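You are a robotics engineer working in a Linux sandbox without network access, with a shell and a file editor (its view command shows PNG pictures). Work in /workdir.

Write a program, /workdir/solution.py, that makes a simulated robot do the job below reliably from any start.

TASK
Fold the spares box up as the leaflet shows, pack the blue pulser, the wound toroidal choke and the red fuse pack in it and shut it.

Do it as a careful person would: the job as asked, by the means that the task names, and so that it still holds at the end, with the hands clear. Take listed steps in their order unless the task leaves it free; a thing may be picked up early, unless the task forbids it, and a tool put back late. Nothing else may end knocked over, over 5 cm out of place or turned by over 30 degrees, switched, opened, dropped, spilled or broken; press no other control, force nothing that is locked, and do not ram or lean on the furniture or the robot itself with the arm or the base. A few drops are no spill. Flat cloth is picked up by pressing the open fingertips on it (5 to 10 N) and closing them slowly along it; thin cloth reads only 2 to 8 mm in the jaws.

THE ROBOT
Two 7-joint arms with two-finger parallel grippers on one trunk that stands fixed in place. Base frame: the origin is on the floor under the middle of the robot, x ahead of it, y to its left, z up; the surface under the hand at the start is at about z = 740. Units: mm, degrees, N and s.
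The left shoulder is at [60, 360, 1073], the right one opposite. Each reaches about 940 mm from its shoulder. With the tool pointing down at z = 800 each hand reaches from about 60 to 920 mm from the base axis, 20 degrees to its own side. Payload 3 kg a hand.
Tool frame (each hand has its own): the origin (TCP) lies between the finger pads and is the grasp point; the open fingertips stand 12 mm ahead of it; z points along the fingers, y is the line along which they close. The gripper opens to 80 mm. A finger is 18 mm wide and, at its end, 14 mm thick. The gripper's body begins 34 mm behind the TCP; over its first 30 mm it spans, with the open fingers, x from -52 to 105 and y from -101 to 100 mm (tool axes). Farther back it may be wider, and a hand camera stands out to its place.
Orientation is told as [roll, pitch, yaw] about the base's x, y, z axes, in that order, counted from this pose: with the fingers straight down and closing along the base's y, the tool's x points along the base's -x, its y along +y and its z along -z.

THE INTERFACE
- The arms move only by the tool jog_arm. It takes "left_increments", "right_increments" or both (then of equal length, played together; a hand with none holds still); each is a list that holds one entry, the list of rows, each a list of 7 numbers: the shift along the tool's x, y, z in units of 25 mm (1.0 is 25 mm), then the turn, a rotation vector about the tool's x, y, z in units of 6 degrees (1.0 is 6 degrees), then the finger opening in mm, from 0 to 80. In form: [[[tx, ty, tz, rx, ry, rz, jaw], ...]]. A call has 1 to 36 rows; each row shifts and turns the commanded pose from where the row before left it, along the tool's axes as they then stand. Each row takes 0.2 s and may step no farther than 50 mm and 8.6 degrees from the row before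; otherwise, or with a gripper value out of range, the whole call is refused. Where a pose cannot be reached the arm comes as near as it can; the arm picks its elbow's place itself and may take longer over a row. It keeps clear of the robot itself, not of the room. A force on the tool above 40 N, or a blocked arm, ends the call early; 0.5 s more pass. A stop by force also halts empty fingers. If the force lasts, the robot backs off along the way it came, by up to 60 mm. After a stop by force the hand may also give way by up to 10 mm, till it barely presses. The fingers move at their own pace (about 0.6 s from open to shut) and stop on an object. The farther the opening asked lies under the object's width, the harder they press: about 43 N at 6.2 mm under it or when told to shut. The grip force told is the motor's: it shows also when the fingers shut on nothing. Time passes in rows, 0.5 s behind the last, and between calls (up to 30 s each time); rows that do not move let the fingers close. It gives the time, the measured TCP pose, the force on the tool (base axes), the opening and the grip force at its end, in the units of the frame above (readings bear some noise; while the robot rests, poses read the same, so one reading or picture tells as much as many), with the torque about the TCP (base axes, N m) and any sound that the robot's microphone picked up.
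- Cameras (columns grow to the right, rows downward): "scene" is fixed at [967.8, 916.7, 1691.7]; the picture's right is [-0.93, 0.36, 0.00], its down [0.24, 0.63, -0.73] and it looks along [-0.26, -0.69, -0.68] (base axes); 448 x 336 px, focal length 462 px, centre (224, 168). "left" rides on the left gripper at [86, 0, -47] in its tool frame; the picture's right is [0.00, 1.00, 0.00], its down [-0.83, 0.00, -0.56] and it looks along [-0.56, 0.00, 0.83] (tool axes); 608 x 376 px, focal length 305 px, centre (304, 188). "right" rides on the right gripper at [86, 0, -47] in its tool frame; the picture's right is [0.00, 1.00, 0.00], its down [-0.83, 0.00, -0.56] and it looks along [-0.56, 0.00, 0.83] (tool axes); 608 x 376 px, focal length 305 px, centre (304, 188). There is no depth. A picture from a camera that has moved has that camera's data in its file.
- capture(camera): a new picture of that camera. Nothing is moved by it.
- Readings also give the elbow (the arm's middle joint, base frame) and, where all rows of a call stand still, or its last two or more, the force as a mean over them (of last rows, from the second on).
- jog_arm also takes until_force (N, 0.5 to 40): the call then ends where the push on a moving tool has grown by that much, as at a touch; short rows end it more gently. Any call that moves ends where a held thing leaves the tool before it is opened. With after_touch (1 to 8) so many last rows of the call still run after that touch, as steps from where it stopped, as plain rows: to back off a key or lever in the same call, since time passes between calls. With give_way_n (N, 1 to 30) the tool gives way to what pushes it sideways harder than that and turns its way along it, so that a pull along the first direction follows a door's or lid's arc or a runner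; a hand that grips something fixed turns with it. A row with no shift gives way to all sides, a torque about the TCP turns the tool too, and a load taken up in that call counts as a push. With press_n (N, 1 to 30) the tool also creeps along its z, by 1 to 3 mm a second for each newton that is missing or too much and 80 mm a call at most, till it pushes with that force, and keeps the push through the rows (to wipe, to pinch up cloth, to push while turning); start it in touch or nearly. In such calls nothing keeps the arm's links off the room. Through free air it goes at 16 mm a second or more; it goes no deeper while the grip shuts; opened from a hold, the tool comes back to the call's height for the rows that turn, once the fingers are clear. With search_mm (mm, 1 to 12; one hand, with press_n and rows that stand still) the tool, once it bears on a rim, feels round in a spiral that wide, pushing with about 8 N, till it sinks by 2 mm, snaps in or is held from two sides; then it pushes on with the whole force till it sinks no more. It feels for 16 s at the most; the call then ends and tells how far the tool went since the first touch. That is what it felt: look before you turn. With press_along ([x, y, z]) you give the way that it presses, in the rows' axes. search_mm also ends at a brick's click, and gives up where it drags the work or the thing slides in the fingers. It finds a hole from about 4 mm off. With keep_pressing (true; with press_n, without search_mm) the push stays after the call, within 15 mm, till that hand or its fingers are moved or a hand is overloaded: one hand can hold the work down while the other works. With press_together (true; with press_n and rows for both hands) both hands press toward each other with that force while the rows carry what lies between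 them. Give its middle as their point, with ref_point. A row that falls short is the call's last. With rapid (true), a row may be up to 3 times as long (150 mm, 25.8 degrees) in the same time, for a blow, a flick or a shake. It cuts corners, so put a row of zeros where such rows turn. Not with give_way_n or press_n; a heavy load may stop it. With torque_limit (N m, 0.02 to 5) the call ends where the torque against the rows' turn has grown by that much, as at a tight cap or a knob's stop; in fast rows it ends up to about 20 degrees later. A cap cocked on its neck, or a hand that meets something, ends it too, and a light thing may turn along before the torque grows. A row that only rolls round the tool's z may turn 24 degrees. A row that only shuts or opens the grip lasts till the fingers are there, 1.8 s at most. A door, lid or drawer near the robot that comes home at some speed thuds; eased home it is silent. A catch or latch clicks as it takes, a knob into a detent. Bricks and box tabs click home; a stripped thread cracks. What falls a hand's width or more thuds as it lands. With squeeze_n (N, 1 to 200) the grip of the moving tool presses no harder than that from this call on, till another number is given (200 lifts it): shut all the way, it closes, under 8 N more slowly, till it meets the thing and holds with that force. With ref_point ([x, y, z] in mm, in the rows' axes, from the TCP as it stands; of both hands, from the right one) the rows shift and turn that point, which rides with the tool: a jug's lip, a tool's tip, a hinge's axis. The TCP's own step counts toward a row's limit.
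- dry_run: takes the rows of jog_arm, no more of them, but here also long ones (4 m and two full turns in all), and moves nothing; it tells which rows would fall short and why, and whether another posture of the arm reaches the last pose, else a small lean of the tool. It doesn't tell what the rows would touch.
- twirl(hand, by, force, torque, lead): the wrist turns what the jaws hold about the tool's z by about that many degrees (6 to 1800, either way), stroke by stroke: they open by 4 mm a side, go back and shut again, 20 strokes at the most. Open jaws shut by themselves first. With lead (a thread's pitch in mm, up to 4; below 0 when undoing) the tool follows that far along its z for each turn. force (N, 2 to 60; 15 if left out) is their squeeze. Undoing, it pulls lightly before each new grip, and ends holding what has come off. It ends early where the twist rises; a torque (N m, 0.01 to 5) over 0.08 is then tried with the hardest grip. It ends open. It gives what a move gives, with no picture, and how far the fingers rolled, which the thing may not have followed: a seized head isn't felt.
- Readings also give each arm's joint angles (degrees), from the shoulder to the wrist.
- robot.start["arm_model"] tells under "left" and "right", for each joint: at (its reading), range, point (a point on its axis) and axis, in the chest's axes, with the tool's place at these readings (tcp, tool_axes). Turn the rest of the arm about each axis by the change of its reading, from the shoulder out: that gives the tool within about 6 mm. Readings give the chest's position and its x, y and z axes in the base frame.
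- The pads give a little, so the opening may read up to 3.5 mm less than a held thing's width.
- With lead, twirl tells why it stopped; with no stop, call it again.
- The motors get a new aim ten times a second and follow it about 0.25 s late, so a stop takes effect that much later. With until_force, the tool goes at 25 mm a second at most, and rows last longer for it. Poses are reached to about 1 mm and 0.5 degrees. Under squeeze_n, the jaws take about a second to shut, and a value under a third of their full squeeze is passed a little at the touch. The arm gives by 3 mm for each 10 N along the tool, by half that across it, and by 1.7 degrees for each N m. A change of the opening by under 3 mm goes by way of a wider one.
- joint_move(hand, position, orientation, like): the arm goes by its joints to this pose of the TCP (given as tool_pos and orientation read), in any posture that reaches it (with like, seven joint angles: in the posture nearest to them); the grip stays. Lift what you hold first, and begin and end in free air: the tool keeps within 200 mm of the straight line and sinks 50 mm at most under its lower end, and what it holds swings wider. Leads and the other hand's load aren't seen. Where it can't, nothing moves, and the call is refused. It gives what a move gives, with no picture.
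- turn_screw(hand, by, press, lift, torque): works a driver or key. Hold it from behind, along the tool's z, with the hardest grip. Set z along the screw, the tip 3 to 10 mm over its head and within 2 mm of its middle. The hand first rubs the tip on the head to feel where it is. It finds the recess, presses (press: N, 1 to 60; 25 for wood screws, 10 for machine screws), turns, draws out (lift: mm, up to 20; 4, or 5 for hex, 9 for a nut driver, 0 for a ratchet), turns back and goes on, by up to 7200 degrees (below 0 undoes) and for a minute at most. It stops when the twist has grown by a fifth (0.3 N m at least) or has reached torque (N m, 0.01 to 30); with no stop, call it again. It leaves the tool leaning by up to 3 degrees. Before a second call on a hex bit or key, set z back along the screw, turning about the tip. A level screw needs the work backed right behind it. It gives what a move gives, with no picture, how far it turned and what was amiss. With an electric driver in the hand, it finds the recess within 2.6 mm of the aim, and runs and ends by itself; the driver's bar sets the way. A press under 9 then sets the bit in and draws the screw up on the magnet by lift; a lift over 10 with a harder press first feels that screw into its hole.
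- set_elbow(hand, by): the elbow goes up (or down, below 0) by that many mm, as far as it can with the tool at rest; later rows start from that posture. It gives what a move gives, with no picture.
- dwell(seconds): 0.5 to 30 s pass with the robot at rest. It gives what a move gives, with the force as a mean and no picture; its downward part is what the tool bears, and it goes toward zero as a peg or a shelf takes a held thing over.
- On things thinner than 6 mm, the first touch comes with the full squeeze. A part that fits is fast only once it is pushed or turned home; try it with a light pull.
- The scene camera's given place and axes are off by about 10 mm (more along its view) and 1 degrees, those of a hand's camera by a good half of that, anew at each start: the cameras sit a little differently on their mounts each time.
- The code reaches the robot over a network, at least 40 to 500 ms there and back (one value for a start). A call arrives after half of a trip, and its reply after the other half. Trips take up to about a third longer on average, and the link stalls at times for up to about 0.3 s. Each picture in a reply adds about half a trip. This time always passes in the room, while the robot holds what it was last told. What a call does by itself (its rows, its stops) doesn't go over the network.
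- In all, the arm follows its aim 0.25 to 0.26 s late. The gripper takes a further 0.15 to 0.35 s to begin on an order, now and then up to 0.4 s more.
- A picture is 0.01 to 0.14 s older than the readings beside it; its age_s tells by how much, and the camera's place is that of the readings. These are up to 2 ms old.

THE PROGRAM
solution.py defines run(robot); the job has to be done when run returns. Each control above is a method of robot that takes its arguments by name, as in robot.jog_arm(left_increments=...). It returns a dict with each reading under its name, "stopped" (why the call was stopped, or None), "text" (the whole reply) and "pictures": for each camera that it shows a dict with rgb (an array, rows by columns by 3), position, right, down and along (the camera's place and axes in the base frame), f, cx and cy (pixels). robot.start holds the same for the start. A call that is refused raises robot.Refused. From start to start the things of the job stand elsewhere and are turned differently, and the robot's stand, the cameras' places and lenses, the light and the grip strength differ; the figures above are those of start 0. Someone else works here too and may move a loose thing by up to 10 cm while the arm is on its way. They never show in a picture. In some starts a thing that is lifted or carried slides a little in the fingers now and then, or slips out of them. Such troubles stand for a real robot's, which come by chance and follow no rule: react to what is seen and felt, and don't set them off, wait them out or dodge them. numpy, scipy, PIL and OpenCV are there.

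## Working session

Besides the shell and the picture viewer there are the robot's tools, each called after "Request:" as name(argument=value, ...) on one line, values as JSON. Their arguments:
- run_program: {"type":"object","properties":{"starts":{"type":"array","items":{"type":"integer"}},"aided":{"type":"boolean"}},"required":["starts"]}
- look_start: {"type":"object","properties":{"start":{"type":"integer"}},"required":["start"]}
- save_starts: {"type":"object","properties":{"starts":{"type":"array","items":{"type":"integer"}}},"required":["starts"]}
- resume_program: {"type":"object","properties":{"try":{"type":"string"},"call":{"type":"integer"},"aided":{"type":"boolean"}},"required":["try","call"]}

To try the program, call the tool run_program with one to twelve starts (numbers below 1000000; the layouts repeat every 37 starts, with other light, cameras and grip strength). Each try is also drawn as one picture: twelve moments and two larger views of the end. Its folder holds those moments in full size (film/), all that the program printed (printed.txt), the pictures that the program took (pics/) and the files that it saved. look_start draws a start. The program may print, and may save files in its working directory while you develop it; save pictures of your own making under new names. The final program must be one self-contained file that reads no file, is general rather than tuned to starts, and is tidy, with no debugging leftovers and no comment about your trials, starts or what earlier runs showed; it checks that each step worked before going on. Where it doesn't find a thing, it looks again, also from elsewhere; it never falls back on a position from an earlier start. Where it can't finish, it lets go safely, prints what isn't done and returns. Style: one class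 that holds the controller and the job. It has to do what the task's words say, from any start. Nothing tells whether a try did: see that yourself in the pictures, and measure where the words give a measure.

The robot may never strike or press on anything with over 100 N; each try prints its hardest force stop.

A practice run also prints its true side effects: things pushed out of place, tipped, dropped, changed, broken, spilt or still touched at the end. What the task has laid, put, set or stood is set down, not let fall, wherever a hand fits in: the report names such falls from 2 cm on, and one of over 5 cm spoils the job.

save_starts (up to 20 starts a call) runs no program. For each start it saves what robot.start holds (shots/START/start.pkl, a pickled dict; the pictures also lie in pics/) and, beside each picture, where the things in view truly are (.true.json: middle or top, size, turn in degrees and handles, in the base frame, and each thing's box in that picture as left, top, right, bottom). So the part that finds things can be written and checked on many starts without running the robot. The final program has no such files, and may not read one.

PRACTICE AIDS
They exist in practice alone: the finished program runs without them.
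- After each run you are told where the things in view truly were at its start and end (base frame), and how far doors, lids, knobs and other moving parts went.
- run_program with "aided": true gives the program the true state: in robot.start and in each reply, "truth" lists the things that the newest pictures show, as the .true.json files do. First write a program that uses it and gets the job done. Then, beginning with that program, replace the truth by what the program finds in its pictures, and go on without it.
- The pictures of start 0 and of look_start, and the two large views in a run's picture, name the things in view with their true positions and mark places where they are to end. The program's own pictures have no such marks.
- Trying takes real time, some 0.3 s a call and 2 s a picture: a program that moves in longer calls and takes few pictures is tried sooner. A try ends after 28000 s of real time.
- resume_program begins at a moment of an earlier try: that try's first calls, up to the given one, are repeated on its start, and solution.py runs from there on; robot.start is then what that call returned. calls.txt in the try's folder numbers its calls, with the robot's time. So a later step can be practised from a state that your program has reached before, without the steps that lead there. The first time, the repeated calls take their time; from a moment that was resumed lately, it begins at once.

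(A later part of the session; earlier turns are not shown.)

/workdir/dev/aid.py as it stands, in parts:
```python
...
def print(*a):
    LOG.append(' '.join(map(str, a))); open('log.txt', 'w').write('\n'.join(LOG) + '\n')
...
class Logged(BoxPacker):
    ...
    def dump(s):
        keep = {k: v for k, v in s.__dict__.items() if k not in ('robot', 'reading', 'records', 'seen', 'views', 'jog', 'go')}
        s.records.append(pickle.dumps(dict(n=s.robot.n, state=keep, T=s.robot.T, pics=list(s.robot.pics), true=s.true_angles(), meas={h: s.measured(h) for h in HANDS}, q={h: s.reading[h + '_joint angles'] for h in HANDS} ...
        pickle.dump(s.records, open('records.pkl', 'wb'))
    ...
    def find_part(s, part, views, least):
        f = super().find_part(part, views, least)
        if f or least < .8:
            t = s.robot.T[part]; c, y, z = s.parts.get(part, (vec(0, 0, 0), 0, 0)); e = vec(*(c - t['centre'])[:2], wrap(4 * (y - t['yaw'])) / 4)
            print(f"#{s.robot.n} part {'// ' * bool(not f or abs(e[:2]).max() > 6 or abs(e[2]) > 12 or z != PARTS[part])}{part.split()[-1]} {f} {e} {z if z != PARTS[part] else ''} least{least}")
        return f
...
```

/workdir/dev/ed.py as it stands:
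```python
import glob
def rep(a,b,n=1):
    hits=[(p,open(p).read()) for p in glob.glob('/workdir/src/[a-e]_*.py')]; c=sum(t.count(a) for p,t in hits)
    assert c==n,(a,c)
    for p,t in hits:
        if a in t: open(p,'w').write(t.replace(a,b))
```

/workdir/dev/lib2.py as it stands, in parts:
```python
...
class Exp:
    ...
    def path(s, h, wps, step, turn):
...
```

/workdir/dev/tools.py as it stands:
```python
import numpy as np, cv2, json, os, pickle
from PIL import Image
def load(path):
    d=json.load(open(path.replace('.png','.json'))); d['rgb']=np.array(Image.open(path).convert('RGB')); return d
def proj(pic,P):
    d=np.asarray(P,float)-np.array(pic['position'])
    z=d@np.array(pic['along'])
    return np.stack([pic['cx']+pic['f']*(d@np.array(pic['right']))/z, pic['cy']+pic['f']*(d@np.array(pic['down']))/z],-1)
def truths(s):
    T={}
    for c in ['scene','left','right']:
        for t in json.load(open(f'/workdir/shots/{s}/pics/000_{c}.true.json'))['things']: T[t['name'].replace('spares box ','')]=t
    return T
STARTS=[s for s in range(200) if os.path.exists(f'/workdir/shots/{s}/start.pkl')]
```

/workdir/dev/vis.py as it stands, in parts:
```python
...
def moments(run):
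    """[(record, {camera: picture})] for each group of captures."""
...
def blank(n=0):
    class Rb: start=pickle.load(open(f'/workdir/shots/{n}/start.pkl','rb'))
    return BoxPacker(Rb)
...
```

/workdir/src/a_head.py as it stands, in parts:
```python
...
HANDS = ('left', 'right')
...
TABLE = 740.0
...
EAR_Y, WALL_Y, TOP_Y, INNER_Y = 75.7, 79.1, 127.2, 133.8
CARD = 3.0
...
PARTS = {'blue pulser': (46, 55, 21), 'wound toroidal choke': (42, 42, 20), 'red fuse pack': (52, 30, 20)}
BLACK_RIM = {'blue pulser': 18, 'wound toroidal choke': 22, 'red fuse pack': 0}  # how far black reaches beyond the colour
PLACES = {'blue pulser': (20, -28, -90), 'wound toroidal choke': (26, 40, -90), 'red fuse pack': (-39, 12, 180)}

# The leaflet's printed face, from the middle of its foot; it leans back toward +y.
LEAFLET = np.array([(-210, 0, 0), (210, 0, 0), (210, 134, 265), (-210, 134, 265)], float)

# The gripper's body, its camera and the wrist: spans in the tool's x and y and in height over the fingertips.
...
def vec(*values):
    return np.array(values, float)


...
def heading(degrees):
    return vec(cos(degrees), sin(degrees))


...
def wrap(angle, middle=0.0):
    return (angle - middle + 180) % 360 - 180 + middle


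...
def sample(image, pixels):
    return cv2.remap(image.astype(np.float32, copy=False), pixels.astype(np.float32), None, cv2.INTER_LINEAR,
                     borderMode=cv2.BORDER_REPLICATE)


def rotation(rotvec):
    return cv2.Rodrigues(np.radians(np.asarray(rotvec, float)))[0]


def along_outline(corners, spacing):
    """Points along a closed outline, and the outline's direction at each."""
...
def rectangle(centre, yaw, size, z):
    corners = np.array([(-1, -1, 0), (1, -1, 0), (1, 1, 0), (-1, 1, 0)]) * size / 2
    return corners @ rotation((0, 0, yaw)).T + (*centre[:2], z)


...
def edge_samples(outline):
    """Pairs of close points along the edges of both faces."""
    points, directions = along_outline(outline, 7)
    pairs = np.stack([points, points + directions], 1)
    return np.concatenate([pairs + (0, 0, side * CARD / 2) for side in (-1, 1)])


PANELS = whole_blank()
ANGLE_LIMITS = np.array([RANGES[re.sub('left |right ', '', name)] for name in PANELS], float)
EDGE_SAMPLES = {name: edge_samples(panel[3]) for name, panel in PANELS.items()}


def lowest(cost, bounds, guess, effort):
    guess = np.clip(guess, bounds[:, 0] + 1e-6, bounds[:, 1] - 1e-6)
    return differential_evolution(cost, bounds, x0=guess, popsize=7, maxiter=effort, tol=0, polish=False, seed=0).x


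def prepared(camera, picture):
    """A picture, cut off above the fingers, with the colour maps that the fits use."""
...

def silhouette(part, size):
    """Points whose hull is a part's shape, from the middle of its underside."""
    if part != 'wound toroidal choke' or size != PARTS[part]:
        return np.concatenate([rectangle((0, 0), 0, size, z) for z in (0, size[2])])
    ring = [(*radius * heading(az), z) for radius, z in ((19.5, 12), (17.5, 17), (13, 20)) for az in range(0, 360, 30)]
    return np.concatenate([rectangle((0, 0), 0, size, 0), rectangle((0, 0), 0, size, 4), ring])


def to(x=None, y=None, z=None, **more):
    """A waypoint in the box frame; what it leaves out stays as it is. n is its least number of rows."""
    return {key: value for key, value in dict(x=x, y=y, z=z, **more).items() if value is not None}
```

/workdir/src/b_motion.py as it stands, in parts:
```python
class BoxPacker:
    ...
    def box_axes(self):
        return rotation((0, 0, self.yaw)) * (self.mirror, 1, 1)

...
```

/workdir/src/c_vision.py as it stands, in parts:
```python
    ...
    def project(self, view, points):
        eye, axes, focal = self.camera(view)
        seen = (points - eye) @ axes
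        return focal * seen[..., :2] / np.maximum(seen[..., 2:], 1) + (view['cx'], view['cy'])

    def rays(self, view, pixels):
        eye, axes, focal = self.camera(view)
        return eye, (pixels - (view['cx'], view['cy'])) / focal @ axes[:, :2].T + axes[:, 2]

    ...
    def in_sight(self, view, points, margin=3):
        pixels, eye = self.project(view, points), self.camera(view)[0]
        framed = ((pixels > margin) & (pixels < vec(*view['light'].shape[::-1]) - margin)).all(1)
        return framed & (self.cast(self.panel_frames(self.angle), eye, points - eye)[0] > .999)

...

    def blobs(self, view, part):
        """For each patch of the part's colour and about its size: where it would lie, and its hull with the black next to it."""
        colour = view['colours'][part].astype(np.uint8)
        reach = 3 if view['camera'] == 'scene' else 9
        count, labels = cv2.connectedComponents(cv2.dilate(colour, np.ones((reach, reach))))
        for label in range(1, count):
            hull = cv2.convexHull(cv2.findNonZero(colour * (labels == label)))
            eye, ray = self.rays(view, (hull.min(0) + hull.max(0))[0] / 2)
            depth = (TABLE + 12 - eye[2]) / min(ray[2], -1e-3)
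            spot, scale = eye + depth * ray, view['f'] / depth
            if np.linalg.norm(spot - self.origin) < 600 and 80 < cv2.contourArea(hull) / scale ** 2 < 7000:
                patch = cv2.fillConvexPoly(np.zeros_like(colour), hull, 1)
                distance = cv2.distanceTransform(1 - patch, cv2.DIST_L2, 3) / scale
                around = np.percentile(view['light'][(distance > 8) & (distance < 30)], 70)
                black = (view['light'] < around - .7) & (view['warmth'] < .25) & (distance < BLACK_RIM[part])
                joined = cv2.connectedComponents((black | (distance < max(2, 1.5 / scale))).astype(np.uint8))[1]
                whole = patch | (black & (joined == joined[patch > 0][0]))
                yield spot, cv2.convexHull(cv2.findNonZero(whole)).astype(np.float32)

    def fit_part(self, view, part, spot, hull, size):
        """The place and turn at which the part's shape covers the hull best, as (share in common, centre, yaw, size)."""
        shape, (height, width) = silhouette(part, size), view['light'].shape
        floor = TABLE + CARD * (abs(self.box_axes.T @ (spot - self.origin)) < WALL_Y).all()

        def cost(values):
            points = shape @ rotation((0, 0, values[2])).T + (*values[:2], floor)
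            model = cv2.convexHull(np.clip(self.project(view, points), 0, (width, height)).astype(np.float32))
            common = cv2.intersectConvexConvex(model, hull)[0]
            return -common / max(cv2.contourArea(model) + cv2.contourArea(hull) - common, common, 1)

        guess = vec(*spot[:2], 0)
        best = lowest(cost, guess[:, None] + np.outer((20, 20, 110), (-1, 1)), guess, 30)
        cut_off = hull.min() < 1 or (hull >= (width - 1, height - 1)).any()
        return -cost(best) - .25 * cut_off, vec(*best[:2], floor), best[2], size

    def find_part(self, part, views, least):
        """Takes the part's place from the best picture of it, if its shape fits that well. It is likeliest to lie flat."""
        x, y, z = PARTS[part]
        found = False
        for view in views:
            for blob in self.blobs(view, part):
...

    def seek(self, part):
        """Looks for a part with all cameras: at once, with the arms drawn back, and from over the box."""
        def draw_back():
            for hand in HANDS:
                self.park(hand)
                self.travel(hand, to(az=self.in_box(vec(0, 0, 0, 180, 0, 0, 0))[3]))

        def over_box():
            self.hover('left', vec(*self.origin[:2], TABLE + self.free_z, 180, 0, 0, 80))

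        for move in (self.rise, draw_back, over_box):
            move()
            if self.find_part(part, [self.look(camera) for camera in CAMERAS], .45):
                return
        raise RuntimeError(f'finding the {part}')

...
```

View /workdir/runs/089_start20/film.png

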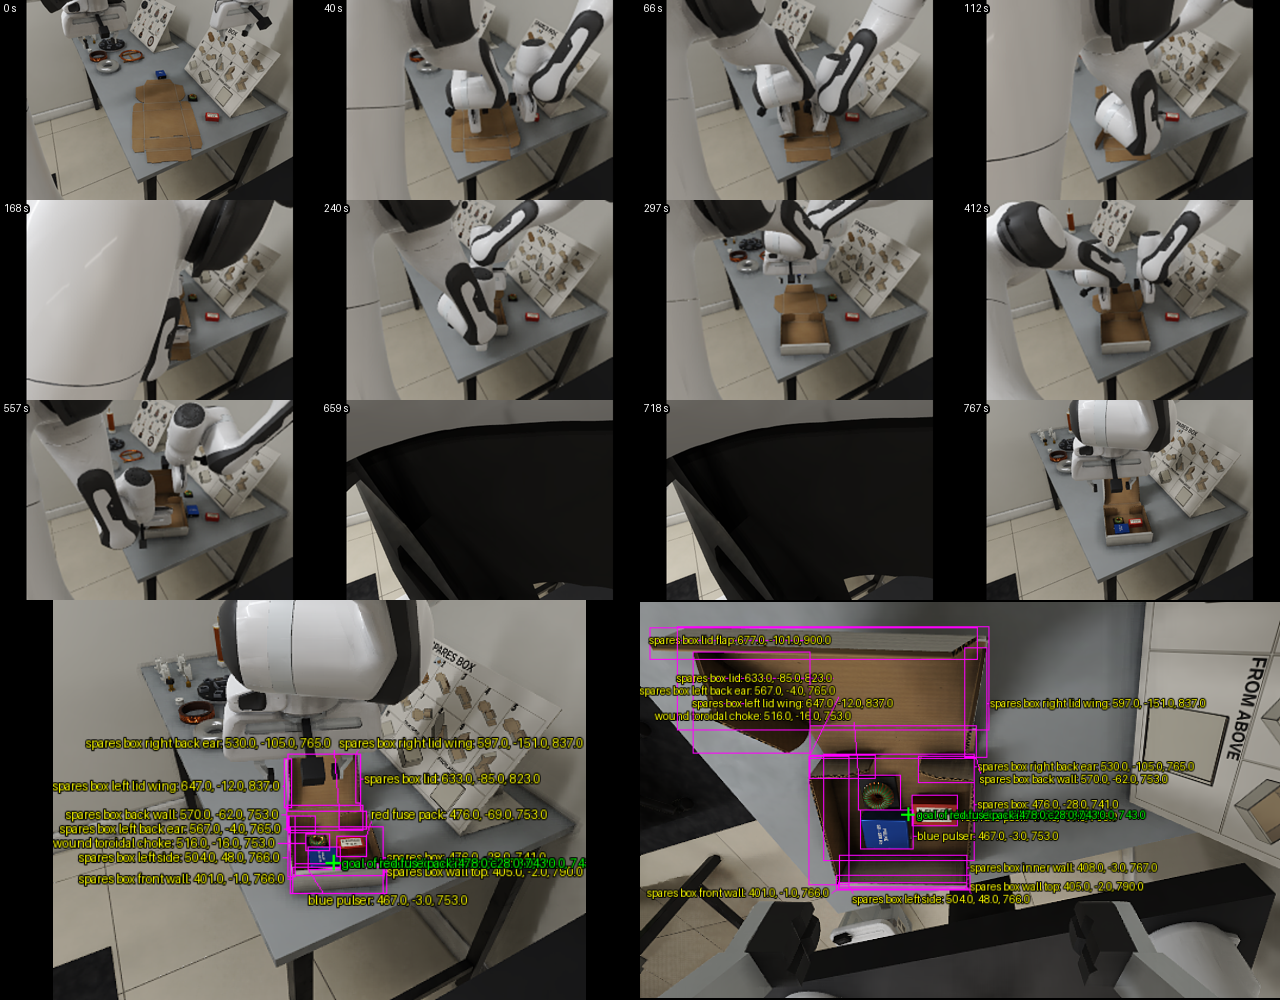

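```bash
cd /workdir && for r in 089_start20 089_start17 089_start32 089_start22 089_start35 089_start29 089_start3 081_start25 081_start13 081_start11; do echo == $r; grep -E "^#[0-9]+ raise_lid" runs/$r/log.txt | sed 's/  */ /g; s/\[ /[/g; s/ \]/]/g; s/ e[lr]=-*[0-9]*//g; s/ flip.=.//g' | cut -c1-170 | head -4; done; dev/G 089_start17 257 300 170
```

```text
== 089_start20
#232 raise_lid t549 A[-45.1 276. 14.9] F[1 -3 3] w3 B[79.5 -53.4 32.3] F[-1 2 0] w3 | box=[-2 0]1t1 FL=89
#233 raise_lid t557 A[-45.2 52.1 205.2] F[-3 2 -1] w3 | box=[-3 3]-0t10 RS=89 LB=82 RB=82 LID=76 FL=8
#234 raise_lid t561 A[-46. 228.8 199.2] F[-1 0 0] w70 | box=[-3 1]-0t7 LID=37 FL=41
#235 raise_lid t564 B[79.1 -56.2 33.3] F[-1 0 0] w40 | box=[-3 0]-0t0 LID=31
== 089_start17
#172 raise_lid t432 A[-44.9 272.4 13.7] F[1 -4 0] w3 B[79.8 -55.9 32.9] F[-1 4 -1] w3 | box=[-1 -3]-1t1 FL=90
#173 raise_lid t436 A[-45.7 94.2 209.2] F[-1 1 2] w3 | box=[-1 -6]-1t1 RS=90 RB=88 LID=12 FL=25 // left hand out of reach, approached as far as the arm can: row 19 (row 1
#174 raise_lid t440 A[-48. 250.6 198.1] F[1 0 0] w70 | RB=84 LID=0 FL=62
#175 raise_lid t442 B[80.3 -57.6 32.4] F[0 0 0] w40 | box=[-1 -6]-1t0
== 089_start32
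#179 raise_lid t444 A[-44.6 273.7 14.3] F[2 -4 1] w2 B[80. -53.4 31.7] F[-2 5 0] w3 | box=[-1 -2]-0t1 FL=89
#180 raise_lid t452 A[-46.3 88.3 209.5] F[-2 1 2] w3 | box=[-1 -6]-0t1 RB=89 LID=11 FL=24
#181 raise_lid t457 A[-47.7 251.2 199.3] F[-1 1 0] w70 | RB=84 LID=0 FL=56
#182 raise_lid t459 B[80.9 -56.2 31.5] F[0 0 2] w40 | box=[-1 -6]-0t0
== 089_start22
#147 raise_lid t413 A[-46.3 275.1 13.6] F[1 -2 0] w3 B[80. -56.7 32.5] F[-2 3 1] w3 | box=[-2 0]-0t0 FL=89
#148 raise_lid t421 A[-45.6 53.9 207.6] F[-1 1 0] w3 | box=[-1 -1]-0t0 RB=90 LID=9 FL=25
#149 raise_lid t425 A[-45.9 233.2 199.2] F[0 -1 0] w70 | RB=85 IW=96 LID=0 FL=58
#150 raise_lid t427 B[80.9 -57.5 32.6] F[-1 0 0] w40 | box=[-2 -2]-0t0
== 089_start35
#139 raise_lid t393 A[-45.3 274.2 14.7] F[1 -2 3] w2 B[79.7 -55.4 34.5] F[-1 3 0] w2 | box=[-1 -2]0t0 FL=89
#140 raise_lid t401 A[-47.5 54.1 208.8] F[0 0 4] w2 | box=[-1 -3]0t0 RB=89 LID=9 FL=26
#141 raise_lid t406 A[-46.6 233.3 199.3] F[-1 0 0] w70 | RB=86 LID=0 FL=57
#142 raise_lid t408 B[80.3 -56.7 34.] F[0 0 -1] w40 | 
== 089_start29
#200 raise_lid t496 A[-46.3 273.1 14.5] F[1 -4 0] w2 B[79.6 -53.3 32.8] F[-1 4 0] w3 | box=[-2 -2]-0t0 FL=89
#201 raise_lid t504 A[-46.6 88.7 210.2] F[0 2 3] w2 | box=[-1 -5]-0t1 RB=89 BW=75 LID=11 FL=23
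#202 raise_lid t509 A[-47.9 249.2 197.9] F[1 0 -1] w69 | box=[-1 -5]-0t0 RB=85 BW=27 LID=-1 FL=57
#203 raise_lid t510 B[80.8 -55.1 33.] F[0 0 0] w40 | 
== 089_start3
#176 raise_lid t428 A[-44.6 275.6 14.5] F[1 -2 2] w3 B[80.9 -56.8 32.] F[-1 3 1] w3 | box=[-1 0]-1t0 FL=90
#177 raise_lid t436 A[-45.9 51.4 207.9] F[0 0 1] w3 | box=[-1 0]0t0 RB=90 LID=10 FL=24
#178 raise_lid t440 A[-46.3 229.2 199.2] F[0 -1 -1] w70 | box=[0 -1]0t0 RB=86 LID=0 FL=57
#179 raise_lid t442 B[81.5 -57.1 31.9] F[1 0 0] w40 | 
== 081_start25
#140 raise_lid t420 A[-46.3 275.1 15.] F[0 2 2] w3 B[82.6 -56.4 32.5] F[-1 -1 0] w3 | box=[1 0]0t0 FL=90
#141 raise_lid t424 A[-45.6 121. 204.2] F[0 0 1] w3 | RB=88 LID=11 FL=34 // left hand out of reach, approached as far as the arm can: row 16 (row 16: the arm would meet t
#142 raise_lid t428 A[-45. 263. 198.5] F[0 1 -1] w70 | box=[2 1]0t0 RB=84 BW=20 FL=64
#143 raise_lid t430 B[82.6 -56.1 32.3] F[0 0 1] w40 | 
== 081_start13
#138 raise_lid t382 A[-45.1 275.9 15.5] F[0 -2 1] w3 B[79.1 -56. 33.8] F[-1 2 0] w2 | box=[-2 0]0t0 FL=89
#139 raise_lid t390 A[-43.7 54. 210.7] F[-2 0 0] w3 | box=[-1 0]0t1 RB=90 LID=9 FL=24
#140 raise_lid t394 A[-45. 231. 200.7] F[0 0 0] w70 | box=[-1 0]0t0 RB=87 LID=0 FL=57
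#141 raise_lid t396 B[79.5 -56.7 33.8] F[1 0 1] w40 | 
== 081_start11
#185 raise_lid t469 A[-45.8 273.7 14.2] F[1 -5 2] w3 B[80.7 -53.6 32.1] F[-1 6 0] w3 | box=[0 -2]-1t1 FL=90
#186 raise_lid t476 A[-46.8 89.5 208.5] F[-2 1 1] w3 | box=[2 -7]-1t0 RB=89 LID=12 FL=24
#187 raise_lid t481 A[-46.8 249.1 198.9] F[0 -1 0] w70 | box=[1 -6]-1t1 RB=85 LID=0 FL=57
#188 raise_lid t483 B[82.2 -57.1 32.2] F[0 0 0] w40 | box=[1 -6]-1t0
#257 station t570 A[-25.7 287.5 199.4] F[0 0 -1] w40 B[27. -106.9 198.4] F[0 0 0] w50 | 
#258 set_elbow left [32. 17. -33. 117. 32. 63. -135.]
#259 shut_lid t573 A[-28.2 287.5 48.9] F[0 0 1] w40 B[26.6 -91. 25.4] F[0 0 0] w50 |
#260 shut_lid t578 A[-26.9 12.7 135.6] F[0 1 0] w40 | box=[-1 -1]1t1 LB=90 LID=39
#261 shut_lid t580 B[27.3 -143.4 86.] F[0 0 0] w30 | box=[-1 -7]0t0 BW=90 LID=37
#262 shut_lid t582 A[-27.2 -22.8 92.4] F[1 1 2] w40 | box=[-1 -9]1t0 LID=66
#263 shut_lid t586 B[27.2 -87. 77.8] F[-1 0 1] w30 | box=[-1 -8]1t0 LID=73 FL=79 // stopped in row 10 (left hand): the arm was blocked (arm near the other arm); the comma
left q[46. 21. -12. 129. 59. 42. -131.] e[206. 234. 1338.] right q[-1. 24. 40. 140. 58. -3. -89.] e[249. -310. 1335.]
shutting the lid: a hand was stopped
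#264 let_go t588 A[-27.3 -22.7 92.6] F[0 0 -1] w70 | box=[-1 -8]0t0
#265 let_go t590 B[27.1 -87.3 77.9] F[0 0 1] w70 | box=[0 -7]0t0 FL=76
#266 rise t591 A[-26.1 -20.9 201.4] F[0 -1 0] w70 B[24.3 -87.2 198.7] F[0 0 0] w70 | box=[-1 -7]0t0 LB=86 LID=40 FL=62
#269 fit // q0.75 err[1.2 0.5 0.2] BW34/90 LID66/40 LW109/99 FL92/62
#269 part pack True [0.6 1.6 -0.6] least0.86
#270 station t598 A[-25.8 260.3 200.5] F[0 0 0] w40 B[25.7 -109.1 198.7] F[0 -1 0] w50 | box=[-1 -1]-0t0 LID=30 FL=59
#271 shut_lid t601 A[-27.2 261.3 84.1] F[1 0 0] w40 B[25.6 -90.2 25.] F[0 0 0] w50 |
#272 shut_lid t606 A[-25.5 26.2 134.1] F[-1 1 0] w40 | LB=88 LID=55
#273 shut_lid t607 B[24.9 -144.5 85.2] F[0 0 -1] w30 | BW=75
#274 shut_lid t609 A[-26.5 -21.4 93.1] F[0 0 0] w40 | LB=90 LID=68
#275 shut_lid t612 B[27.1 -75.4 72.1] F[1 -2 0] w29 | box=[0 0]-0t0 LID=74 FL=88
#276 shut_lid t614 B[26.4 -66.7 69.] F[1 -2 0] w30 | box=[0 6]-0t0 FL=95
#277 shut_lid t616 A[-25.6 -23.6 86.5] F[-5 4 13] w40 B[26.2 -67. 65.8] F[1 -4 4] w29 | box=[0 11]-0t0 LID=78 FL=85
#278 shut_lid t617 A[-25.8 -21. 92.6] F[-1 0 -1] w40 | box=[0 13]-0t0 FL=83
#279 shut_lid t618 B[26. -60.4 69.8] F[-1 -1 0] w30 | box=[0 18]-0t0 LID=76 FL=81
#280 shut_lid t621 A[-26. -24.8 81.2] F[0 -1 1] w40 B[26. -60.5 65.1] F[0 0 0] w30 | box=[0 20]-0t0 LID=82 FL=67
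#281 shut_lid t622 A[-25.9 -26.7 72.7] F[0 0 1] w40 B[25.3 -75.1 62.4] F[0 0 0] w30 | LID=84 FL=58
#282 shut_lid t624 B[25.9 -138.9 62.9] F[1 0 0] w30 |
#283 shut_lid t628 A[-25.1 -28.5 57.8] F[-3 2 12] w40 | LID=89 FL=0
#284 shut_lid t629 A[-25.4 -30.1 74.] F[0 0 1] w40 | LID=83 FL=23
#285 rise t630 A[-25.1 -27.9 199.8] F[1 0 -1] w40 B[26.6 -138.3 202.4] F[0 0 0] w30 | LID=52
#288 fit // q0.79 err[0.1 -0.6 0.3] BW39/75 LID65/52 LW110/98 FL97/24
#288 part pack True [0.6 2.8 -0.1] least0.86
#289 station t638 A[-24.2 263. 199.] F[0 0 0] w40 B[25.7 -109. 200.6] F[1 -1 0] w50 | box=[0 0]-0t0 LB=86 BW=35 LID=38 FL=26
#290 set_elbow left [36. 16. -36. 118. 33. 63. -135.]
#291 joint_move right [129. 11. -94. 144. 59. 26. -78.]
#292 set_elbow right [141. 4. -105. 145. 49. 20. -72.]
#293 shut_lid t649 A[-25.4 262.7 84.5] F[-1 -1 0] w40 B[26.7 -90.5 26.6] F[0 0 0] w50 |
#294 shut_lid t654 A[-25.2 31.1 141.4] F[-3 12 10] w40 | box=[1 -4]1t0 RS=92 LB=90 BW=65 LID=61 LW=105 RW=104
#295 shut_lid t656 B[26.1 -145.3 87.] F[0 0 0] w30 | box=[1 -11]1t0 LS=92 LB=96 BW=67
#296 shut_lid t657 A[-19.7 2.3 132.] F[1 1 3] w40 | box=[4 -39]2t0 LB=93 LW=103 RW=102 // stopped in row 5 (left hand): th
#297 shut_lid t659 A[-19.4 -2.3 126.3] F[0 0 2] w40 B[26.2 -144.6 87.2] F[1 -1 -1] w30 | box=[6 -51]2t0 LB=90 BW=65 LW=101 // stopped in row 6 (left hand): th
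#298 shut_lid t661 A[-22.1 -12.1 112.2] F[0 0 2] w40 B[26.3 -142.9 87.5] F[1 1 -1] w30 | box=[6 -70]2t0 RW=100 // stopped in row 7 (left hand): th
shutting the lid: a hand was stopped
#299 let_go t663 A[-22.3 -11.7 112.3] F[-1 1 0] w70 | box=[7 -69]2t0
#300 let_go t665 B[26. -142.5 87.6] F[0 0 0] w70 | 
```

```bash
cd /workdir && cat dev/vis.py; ls runs/089_start19/pics | tail -12; dev/G 089_start19 175 219 120 | grep -v travel
```

```text
"""Offline vision bench."""
import sys,glob,time; sys.path.insert(0,'/workdir/dev')
from tools import *
exec(''.join(open(f).read() for f in sorted(glob.glob('/workdir/src/[a-d]_*.py'))))
np.set_printoptions(precision=1,suppress=True,linewidth=200)
SHORT = {'floor':'_','left side': 'LS', 'right side': 'RS', 'left front ear': 'LF', 'right front ear': 'RF', 'left back ear': 'LB', 'right back ear': 'RB', 'front wall': 'FW', 'wall top': 'WT', 'inner wall': 'IW', 'back wall': 'BW', 'lid': 'LID', 'left wing': 'LW', 'right wing': 'RW', 'flap': 'FL'}
def moments(run):
    """[(record, {camera: picture})] for each group of captures."""
    d=glob.glob(f'/workdir/runs/{run}')[0]; R=[pickle.loads(r) for r in pickle.load(open(d+'/records.pkl','rb'))]
    fs=sorted(glob.glob(d+'/pics/*.png')); st={f.split('_')[-1][:-4]:load(f) for f in fs if '/000_' in f}; fs=[f for f in fs if '/000_' not in f]
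    G=[]; last=-9
    for (n,c),f in zip(R[-1]['pics'],fs):
        if n!=last+1: G.append([n,{}])
        G[-1][0]=n; G[-1][1][c]=load(f); last=n
    return [(R[0],st)]+[(next(r for r in R if r['n']>=n),p) for n,p in G]
def blank(n=0):
    class Rb: start=pickle.load(open(f'/workdir/shots/{n}/start.pkl','rb'))
    return BoxPacker(Rb)
def set_true(s,r):
    b=r['T']['spares box']; s.origin=vec(*b['centre'][:2],740); s.yaw=b['yaw']; s.mirror=r['state']['mirror']; s.angle=dict.fromkeys(PANELS,0.); s.angle.update(r['true'])
def draw(s,v,extra=()):
    im=v['rgb'].copy(); F=s.panel_frames(s.angle); eye=s.camera(v)[0]
    P=np.concatenate([along_outline(o,3)[0] for o in s.outlines(s.angle).values()]); P=P[s.cast(F,eye,P-eye)[0]>.99]
    for o in extra: P=np.r_[P,along_outline(o,4)[0]]
    for x,y in s.project(v,P).round().astype(int):
        if 0<=x<im.shape[1] and 0<=y<im.shape[0]: im[y,x]=(0,255,0)
    return im
def sheet(ims,cols=3,sc=1):
    W=np.zeros((376*((len(ims)+cols-1)//cols),608*cols,3),'u1')
    for i,m in enumerate(ims): W[376*(i//cols):376*(i//cols)+m.shape[0],608*(i%cols):608*(i%cols)+m.shape[1]]=m
    Image.fromarray(cv2.resize(W,None,fx=sc,fy=sc,interpolation=cv2.INTER_AREA)).save('/workdir/pics/a.png')
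244_left.json
244_left.png
245_right.json
245_right.png
246_scene.json
246_scene.png
252_left.json
252_left.png
253_right.json
253_right.png
254_scene.json
254_scene.png
#175 set_elbow left [5. -28. -15. 149. -8. 58. -105.]
#177 set_elbow right [26. -37. 22. 165. -3. 41. 43.]
#183 part // pulser False [4.6 -1.3 5.6] least0.6
#184 rise t470 B[116.3 556.8 199.2] F[0 0 0] w75 | 
#187 part // pulser False [4.6 -1.3 5.6] least0.45
#189 set_elbow left [0. -28. -10. 149. -5. 58. -78.]
#199 set_elbow right [42. -26. -12. 147. -6. 58. -116.]
#201 set_elbow right [39. -23. -17. 126. -7. 76. -125.]
#203 set_elbow right [37. -15. -22. 106. -5. 88. -133.]
#208 part // pulser False [4.6 -1.3 5.6] least0.45
#216 part // pulser False [4.6 -1.3 5.6] least0.45
Not done: finding the blue pulser, and all that follows it.
#217 let_go t507 A[1. -2. 199.] F[0 0 0] w80 | 
#218 let_go t508 B[174.8 217.8 510.] F[0 0 0] w75 | 
#219 rise t510 A[1. -2. 199.] F[0 1 -1] w80 B[174.8 217.8 510.] F[0 0 0] w75 | 
```

```bash
cd /workdir && python3 - <<'E'
import sys; sys.path.insert(0,'dev')
from ed import rep
rep("np.linalg.norm(spot - self.origin) < 600","np.linalg.norm(spot - self.first_origin) < 600")
E
cat > dev/pv.py <<'E'
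"""pv.py part run:call ... : crops with hull and fit"""
import sys; A=sys.argv[1:]
exec(open('/workdir/dev/vis.py').read())
part=[p for p in PARTS if A[0] in p][0]; ims=[]
for a in A[1:]:
    run,n=a.split(':'); M=moments(run); r,P=min(M,key=lambda m:abs(m[0]['n']-int(n)))
    s=blank(); s.__dict__.update(r['state']); t=r['T'][part]
    for c,p in P.items():
        v=prepared(c,p)
        for spot,hull in s.blobs(v,part):
            f=s.fit_part(v,part,spot,hull,PARTS[part]); 
            if np.linalg.norm((f[1]-t['centre'])[:2])>60: continue
            print(a,c,round(f[0],2),(f[1]-t['centre'])[:2],round(wrap(2*(f[2]-t['yaw']))/2))
            K=4; ctr=hull.mean(0)[0]; M_=np.array([[K,0,200-K*ctr[0]],[0,K,188-K*ctr[1]]]); im=cv2.warpAffine(v['rgb'],M_,(400,376))
            tr=lambda q:(np.reshape(q,(-1,2))*K+M_[:,2]).astype(np.int32)
            cv2.polylines(im,[tr(hull)],True,(255,255,0))
            for cen,yaw,col in ((f[1],f[2],(255,0,0)),(vec(*t['centre'][:2],f[1][2]),t['yaw'],(0,255,0))):
                cv2.polylines(im,[tr(cv2.convexHull(s.project(v,silhouette(part,PARTS[part])@rotation((0,0,yaw)).T+cen).astype(np.float32)))],True,col)
            ims.append(im)
while len(ims)%4: ims.append(ims[0]*0)
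Image.fromarray(np.vstack([np.hstack(ims[i:i+4]) for i in range(0,len(ims),4)])).save('/workdir/pics/a.png')
E
OMP_NUM_THREADS=1 python3 dev/pv.py pulser 089_start35:163 089_start35:173 089_start17:205 089_start32:221 089_start22:164 089_start22:176 089_start20:206 089_start20:267
```

```text
089_start35:163 right 0.73 [ -2.6 -14.7] 2
089_start35:173 right 0.73 [ -2.4 -14.2] -2
089_start17:205 left 0.84 [4.4 8. ] 0
089_start32:221 right 0.79 [ 3.7 12.4] 0
089_start22:164 right 0.89 [ 1.5 -8.1] 2
089_start22:176 right 0.79 [7.2 3.9] -90
089_start20:206 right 0.85 [-3.4 -7.6] 3
089_start20:267 right 0.61 [-4.  -6.8] 0
```

View /workdir/pics/a.png

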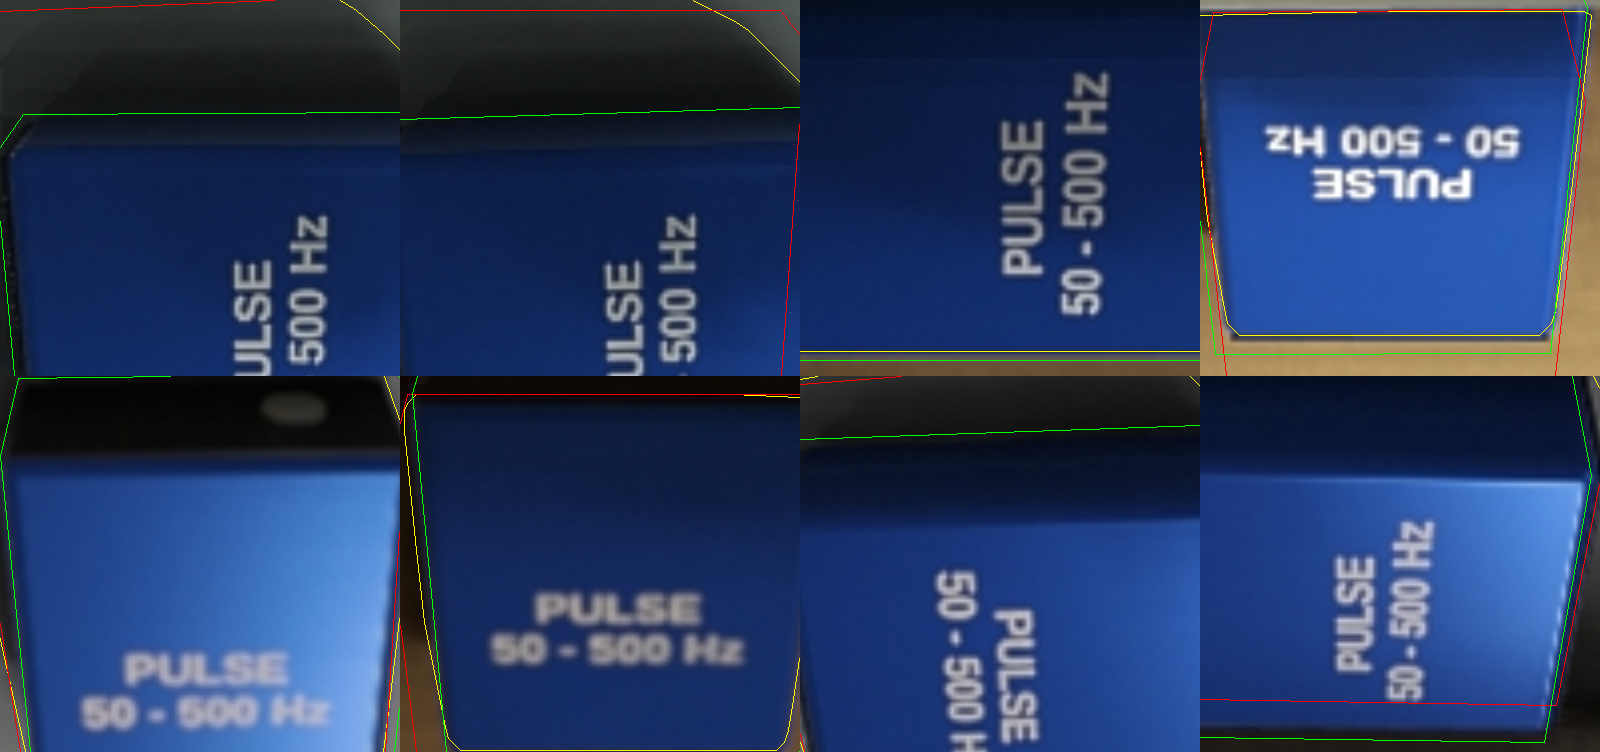

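```bash
cd /workdir && sed -i 's/K=4;/K=1.6;/' dev/pv.py && OMP_NUM_THREADS=1 python3 dev/pv.py pulser 089_start35:163 089_start3:198 089_start17:205 089_start32:221 089_start22:164 089_start22:176 089_start20:206 089_start20:267 >/dev/null
```

```text
(no output)
```

View /workdir/pics/a.png

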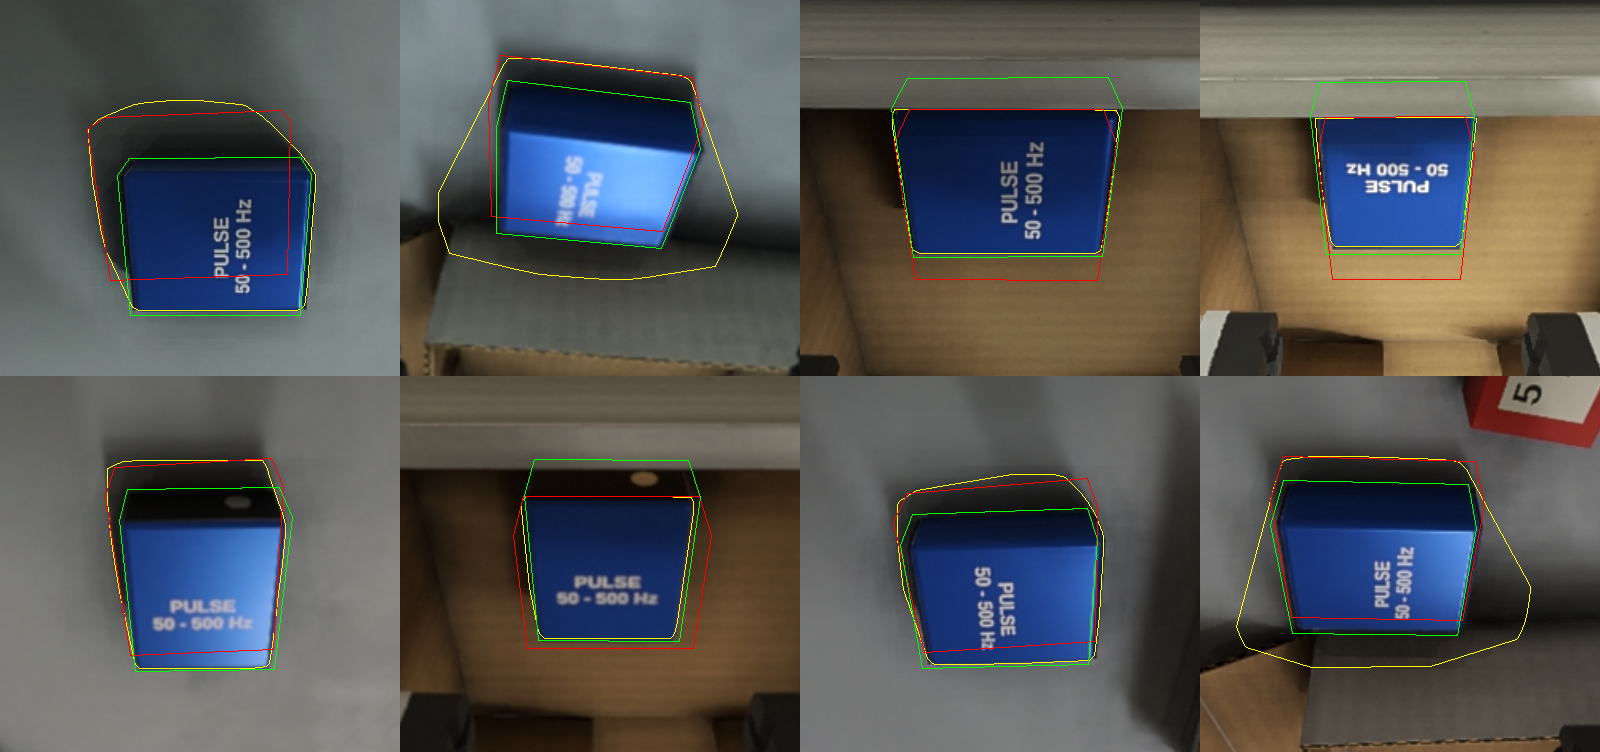

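```bash
cd /workdir && cp -r src /tmp/src_089 && cat > dev/pb.py <<'E'
"""pb.py out runs...: every part fit in every picture against truth"""
import sys,json; A=sys.argv[1:]
exec(open('/workdir/dev/vis.py').read())
out=[]
for run in A[1:]:
  for d in sorted(glob.glob('/workdir/runs/'+run+'*')):
    name=d.split('/')[-1]; M=moments(name); cal=M[-1][0]['state']
    for r,P in M[1:]:
        s=blank(); s.__dict__.update(r['state']); s.camera_fix=cal['camera_fix']; s.first_origin=cal['first_origin']
        if s.leaflet is None: continue
        if s.free_z<150 and r['n']%3: continue
        for c,p in P.items():
            v=prepared(c,p)
            for part in PARTS:
                t=r['T'].get(part); log=[]
                old=s.fit_part
                def spy(*a): f=old(*a); log.append(f); return f
                s.fit_part=spy; t0=time.time(); ok=s.find_part(part,[v],.3); del s.fit_part
                if ok and t:
                    cen,yaw,size=s.parts[part]; q=[f[0] for f in log if f[1] is cen][0]-.1*(c=='scene')
                    out.append((name,r['n'],c,len(P),part,q,np.linalg.norm((cen-t['centre'])[:2]),abs(wrap(4*(yaw-t['yaw']))/4) if 'choke' in part else abs(wrap(2*(yaw-t['yaw']))/2),tuple(size)!=PARTS[part],time.time()-t0))
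pickle.dump(out,open(A[0],'wb'))
E
cat > dev/pbs.py <<'E'
import sys,pickle,numpy as np
O=sum((pickle.load(open(f,'rb')) for f in sys.argv[1:]),[])
for part in ('pulser','choke','pack'):
  for lab,sel in (('locate',lambda o:o[3]==1),('hand',lambda o:o[3]>1 and o[2]!='scene'),('scene',lambda o:o[2]=='scene')):
    row=[]
    for lo,hi in ((.86,2),(.75,.86),(.6,.75),(.45,.6),(.3,.45)):
        E=np.array([o[6:9] for o in O if part in o[4] and sel(o) and lo<=o[5]<hi])
        row.append('-' if not len(E) else f"{len(E)}: {np.median(E[:,0]):.0f}/{np.percentile(E[:,0],90):.0f}/{E[:,0].max():.0f} y{np.percentile(E[:,1],90):.0f}/{E[:,1].max():.0f}"+(f" T{E[:,2].sum():.0f}" if E[:,2].any() else ''))
    print(part,lab,' | '.join(row))
print('time',np.mean([o[9] for o in O]))
E
export OMP_NUM_THREADS=1; (python3 dev/pb.py /tmp/o1 089_start1 089_start20 089_start22 081_start1 & python3 dev/pb.py /tmp/o2 089_start29 089_start3 081_start25 081_start32; wait) 2>&1 | tail -5; python3 dev/pbs.py /tmp/o1 /tmp/o2
```

```text
pulser locate 15: 3/6/8 y2/2 | 14: 5/12/13 y66/90 | 29: 3/14/18 y30/90 | 3: 9/9/9 y73/90 | -
pulser hand 50: 3/6/24 y4/90 | 13: 5/15/20 y89/89 | 57: 5/16/21 y84/89 | 17: 8/25/33 y76/87 | 2: 32/45/48 y74/82
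pulser scene - | 36: 4/7/8 y8/15 | 25: 10/12/15 y89/89 | 1: 12/12/12 y89/89 | -
choke locate 28: 3/4/5 y2/11 | 3: 4/5/5 y9/11 | 14: 4/5/6 y5/11 | 8: 4/9/10 y29/36 | -
choke hand 25: 2/4/6 y5/17 | 30: 3/5/19 y6/33 | 46: 3/7/464 y20/39 | 15: 6/14/19 y40/45 | 6: 460/573/579 y39/41
choke scene - | - | 7: 7/11/12 y23/24 | 20: 3/7/7 y16/33 | 4: 8/14/15 y41/44
pack locate 30: 2/6/8 y1/2 | - | 3: 3/3/3 y9/11 | 2: 4/7/7 y15/16 | 3: 4/4/5 y56/57
pack hand 55: 2/3/5 y1/4 | 2: 5/5/5 y12/13 | 24: 1/13/19 y9/10 | 11: 7/11/14 y78/78 | 5: 11/13/13 y62/89
pack scene - | 13: 2/4/6 y24/33 | 24: 4/11/15 y13/34 | 23: 2/6/7 y29/46 | 2: 8/13/14 y72/79
time 0.07647592501532763
```

```bash
cd /workdir && python3 - <<'E'
import sys,re; sys.path.insert(0,'dev')
from ed import rep
p='src/c_vision.py'; t=open(p).read()
a=t.index('    def blobs('); b=t.index('    def seek(')
t=t[:a]+'''    def blobs(self, view, part):
        """For each patch of the part's colour and about its size: where it would lie, and its hull."""
        colour = view['colours'][part].astype(np.uint8)
        reach = 3 if view['camera'] == 'scene' else 9
        count, labels = cv2.connectedComponents(cv2.dilate(colour, np.ones((reach, reach))))
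        for label in range(1, count):
            hull = cv2.convexHull(cv2.findNonZero(colour * (labels == label)))[:, 0]
            eye, ray = self.rays(view, (hull.min(0) + hull.max(0)) / 2)
            depth = (TABLE + 12 - eye[2]) / min(ray[2], -1e-3)
            spot = eye + depth * ray
            if np.linalg.norm(spot - self.first_origin) < 600 and 80 < cv2.contourArea(hull) * (depth / view['f']) ** 2 < 7000:
                boxed = (abs(self.box_axes.T @ (spot - self.origin)) < WALL_Y).all()
                yield vec(*spot[:2], TABLE + CARD * boxed), hull

    def fit_part(self, view, part, spot, hull, order):
        """The place and turn at which the part, with its axes in this order, covers the hull best.

        Both are cast from the eye onto a map of the surface below, where what is hidden doesn't count.
        Returns (share in common, centre, yaw, size).
        """
        size, (eye, rays) = vec(*PARTS[part])[order], self.rays(view, hull)

        def mapped(sight):
            points = (eye - spot + sight * (spot[2] - eye[2]) / np.minimum(sight[:, 2:], -.05))[:, 1::-1] + 90
            return cv2.fillConvexPoly(np.zeros((180, 180), np.uint8), cv2.convexHull(np.int32(16 * points)), 1, shift=4) > 0

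        def model(values):
            middle, axes = vec(*values[:2], spot[2] + size[2] / 2), rotation((0, 0, values[2]))[:, np.argsort(order)]
            return mapped(coloured_points(part, (eye - middle) @ axes) @ axes.T + middle - eye)

        def cost(values):
            covered = model(values)
            return -np.count_nonzero(covered & seen) / (np.count_nonzero(covered & shown | seen) + 1)

        seen, guess = mapped(rays), vec(*spot[:2], 0)
        shown = seen | self.in_sight(view, spot + np.mgrid[-90:90, -90:90, 2:3].reshape(3, -1).T, 0).reshape(seen.shape)
        best = lowest(cost, guess[:, None] + np.outer((24, 24, 110), (-1, 1)), guess, 30)
        centre = vec(*best[:2], spot[2])
        yaw = self.base_yaw(view, centre) if part == 'wound toroidal choke' and order == FLAT else best[2]
        return -cost(best) - .6 * np.mean(~shown[model(best)]), centre, yaw, size

    def base_yaw(self, view, centre):
        """The turn of the choke's square black base."""
        def contrast(yaw):
            inner, outer = (along_outline(rectangle(centre, yaw, (side, side, 0), centre[2] + 2), side / 11.5)[0] for side in (37, 47))
            light = sample(view['light'], self.project(view, np.stack([inner, outer])))
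            return np.clip(light[1] - light[0], 0, .8).sum()

        return max(range(0, 90, 2), key=contrast)

    def find_part(self, part, views, least):
        """Takes the part's place from the best picture of it, if its shape fits that well. It is likeliest to lie flat."""
        found = False
        for view in views:
            for blob in self.blobs(view, part):
                fits = [self.fit_part(view, part, *blob, FLAT)]
                if view['camera'] in HANDS and fits[0][0] < .88:
                    tipped = (self.fit_part(view, part, *blob, order) for order in TIPPED)
                    fits += [fit for fit in tipped if fit[0] > .92]
                share, *place = max(fits, key=lambda fit: fit[0])
                share -= .1 * (view['camera'] == 'scene')
                if share > least:
                    least, self.parts[part], found = share, place, True
        return found

'''+t[b:]
open(p,'w').write(t)
p='src/a_head.py'; t=open(p).read()
a=t.index('def silhouette('); b=t.index('def to(')
t=t[:a]+'''def coloured_points(part, eye):
    """Points whose hull is what an eye sees of a part's colour, both from the part's middle. The pulser's ends are black."""
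    if part == 'wound toroidal choke':
        return CHOKE_RING
    signs, half = np.array(list(itertools.product((-1, 1), repeat=3))), vec(*PARTS[part]) / 2
    if part == 'blue pulser':
        return signs[(signs * eye > half)[:, ::2].any(1)] * (half - (0, 1.5, 0))
    return signs * half


'''+t[b:]
t=re.sub(r"BLACK_RIM = .*\n","",t)
t=t.replace("PLACES = {","PLACES = {",1).replace("180)}\n\n# The leaflet","180)}\nFLAT, *TIPPED = [0, 1, 2], [0, 2, 1], [1, 2, 0]  # the ways in which a part's axes can lie\n\n# The leaflet")
t=t.replace("EDGE_SAMPLES = {name: edge_samples(panel[3]) for name, panel in PANELS.items()}\n","EDGE_SAMPLES = {name: edge_samples(panel[3]) for name, panel in PANELS.items()}\nCHOKE_RING = np.array([(*radius * heading(az), z) for radius, z in ((17, -3), (19, 2), (17, 7), (13, 10)) for az in range(0, 360, 20)])\n")
open(p,'w').write(t)
E
sed -i 's/z != PARTS\[part\]/tuple(z) != PARTS[part]/g; s/(vec(0, 0, 0), 0, 0))/(vec(0, 0, 0), 0, ()))/' dev/aid.py
cat > dev/PB <<'E'
cd /workdir; export OMP_NUM_THREADS=1; (python3 dev/pb.py /tmp/o1 089_start1 089_start20 089_start22 081_start1 & python3 dev/pb.py /tmp/o2 089_start29 089_start3 081_start25 081_start32; wait) 2>&1 | tail -5; python3 dev/pbs.py /tmp/o1 /tmp/o2
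E
chmod +x dev/PB; dev/PB
```

```text
  File "<string>", line 636, in cost
  File "<string>", line 633, in model
  File "<string>", line 629, in mapped
cv2.error: OpenCV(4.12.0) /io/opencv/modules/imgproc/src/drawing.cpp:2404: error: (-215:Assertion failed) points.checkVector(2, CV_32S) >= 0 in function 'fillConvexPoly'

pulser locate 15: 3/6/8 y2/2 | 14: 5/12/13 y66/90 | 29: 3/14/18 y30/90 | 3: 9/9/9 y73/90 | -
pulser hand 50: 3/6/24 y4/90 | 13: 5/15/20 y89/89 | 57: 5/16/21 y84/89 | 17: 8/25/33 y76/87 | 2: 32/45/48 y74/82
pulser scene - | 36: 4/7/8 y8/15 | 25: 10/12/15 y89/89 | 1: 12/12/12 y89/89 | -
choke locate 28: 3/4/5 y2/11 | 3: 4/5/5 y9/11 | 14: 4/5/6 y5/11 | 8: 4/9/10 y29/36 | -
choke hand 25: 2/4/6 y5/17 | 30: 3/5/19 y6/33 | 46: 3/7/464 y20/39 | 15: 6/14/19 y40/45 | 6: 460/573/579 y39/41
choke scene - | - | 7: 7/11/12 y23/24 | 20: 3/7/7 y16/33 | 4: 8/14/15 y41/44
pack locate 30: 2/6/8 y1/2 | - | 3: 3/3/3 y9/11 | 2: 4/7/7 y15/16 | 3: 4/4/5 y56/57
pack hand 55: 2/3/5 y1/4 | 2: 5/5/5 y12/13 | 24: 1/13/19 y9/10 | 11: 7/11/14 y78/78 | 5: 11/13/13 y62/89
pack scene - | 13: 2/4/6 y24/33 | 24: 4/11/15 y13/34 | 23: 2/6/7 y29/46 | 2: 8/13/14 y72/79
time 0.07647592501532763
```

```bash
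cd /workdir && python3 - <<'E'
import sys,re; sys.path.insert(0,'dev')
from ed import rep
rep("signs[(signs * eye > half)[:, ::2].any(1)]","signs[(signs * eye > (half[0], np.inf, 0)).any(1)]")
E
dev/PB
```

```text
pulser locate 37: 2/5/5 y2/3 | 7: 3/4/5 y36/88 | 12: 3/8/10 y10/77 | 4: 10/15/16 y87/90 | 1: 10/10/10 y89/89
pulser hand 67: 2/5/7 y7/90 | 33: 3/6/12 y82/90 | 24: 2/11/22 y78/89 | 11: 8/32/35 y79/86 | 2: 9/15/17 y42/46
pulser scene - | 40: 3/10/12 y9/85 | 21: 11/16/26 y89/90 | - | 1: 17/17/17 y72/72
choke locate 5: 2/2/3 y3/3 | 34: 1/3/4 y5/13 | 1: 2/2/2 y43/43 | 10: 3/6/10 y34/44 | 3: 3/4/4 y17/17
choke hand - | 46: 2/4/7 y8/31 | 18: 3/4/5 y13/45 | 29: 7/440/561 y39/43 | 24: 17/268/487 y44/45
choke scene - | - | 1: 1/1/1 y1/1 | 5: 5/9/10 y25/29 | 9: 10/13/14 y37/44
pack locate 31: 2/3/4 y1/1 | 2: 2/3/3 y0/0 | 2: 8/13/15 y80/89 | - | 3: 2/9/11 y71/88
pack hand 65: 1/3/5 y2/4 | 8: 1/10/11 y11/12 | 9: 2/10/16 y20/90 | 12: 5/13/14 y80/85 | 5: 14/34/36 y69/90
pack scene - | 10: 2/3/6 y7/34 | 26: 3/4/8 y20/35 | 22: 11/17/17 y43/44 | 3: 24/25/25 y70/80
time 0.09944511498114554
```

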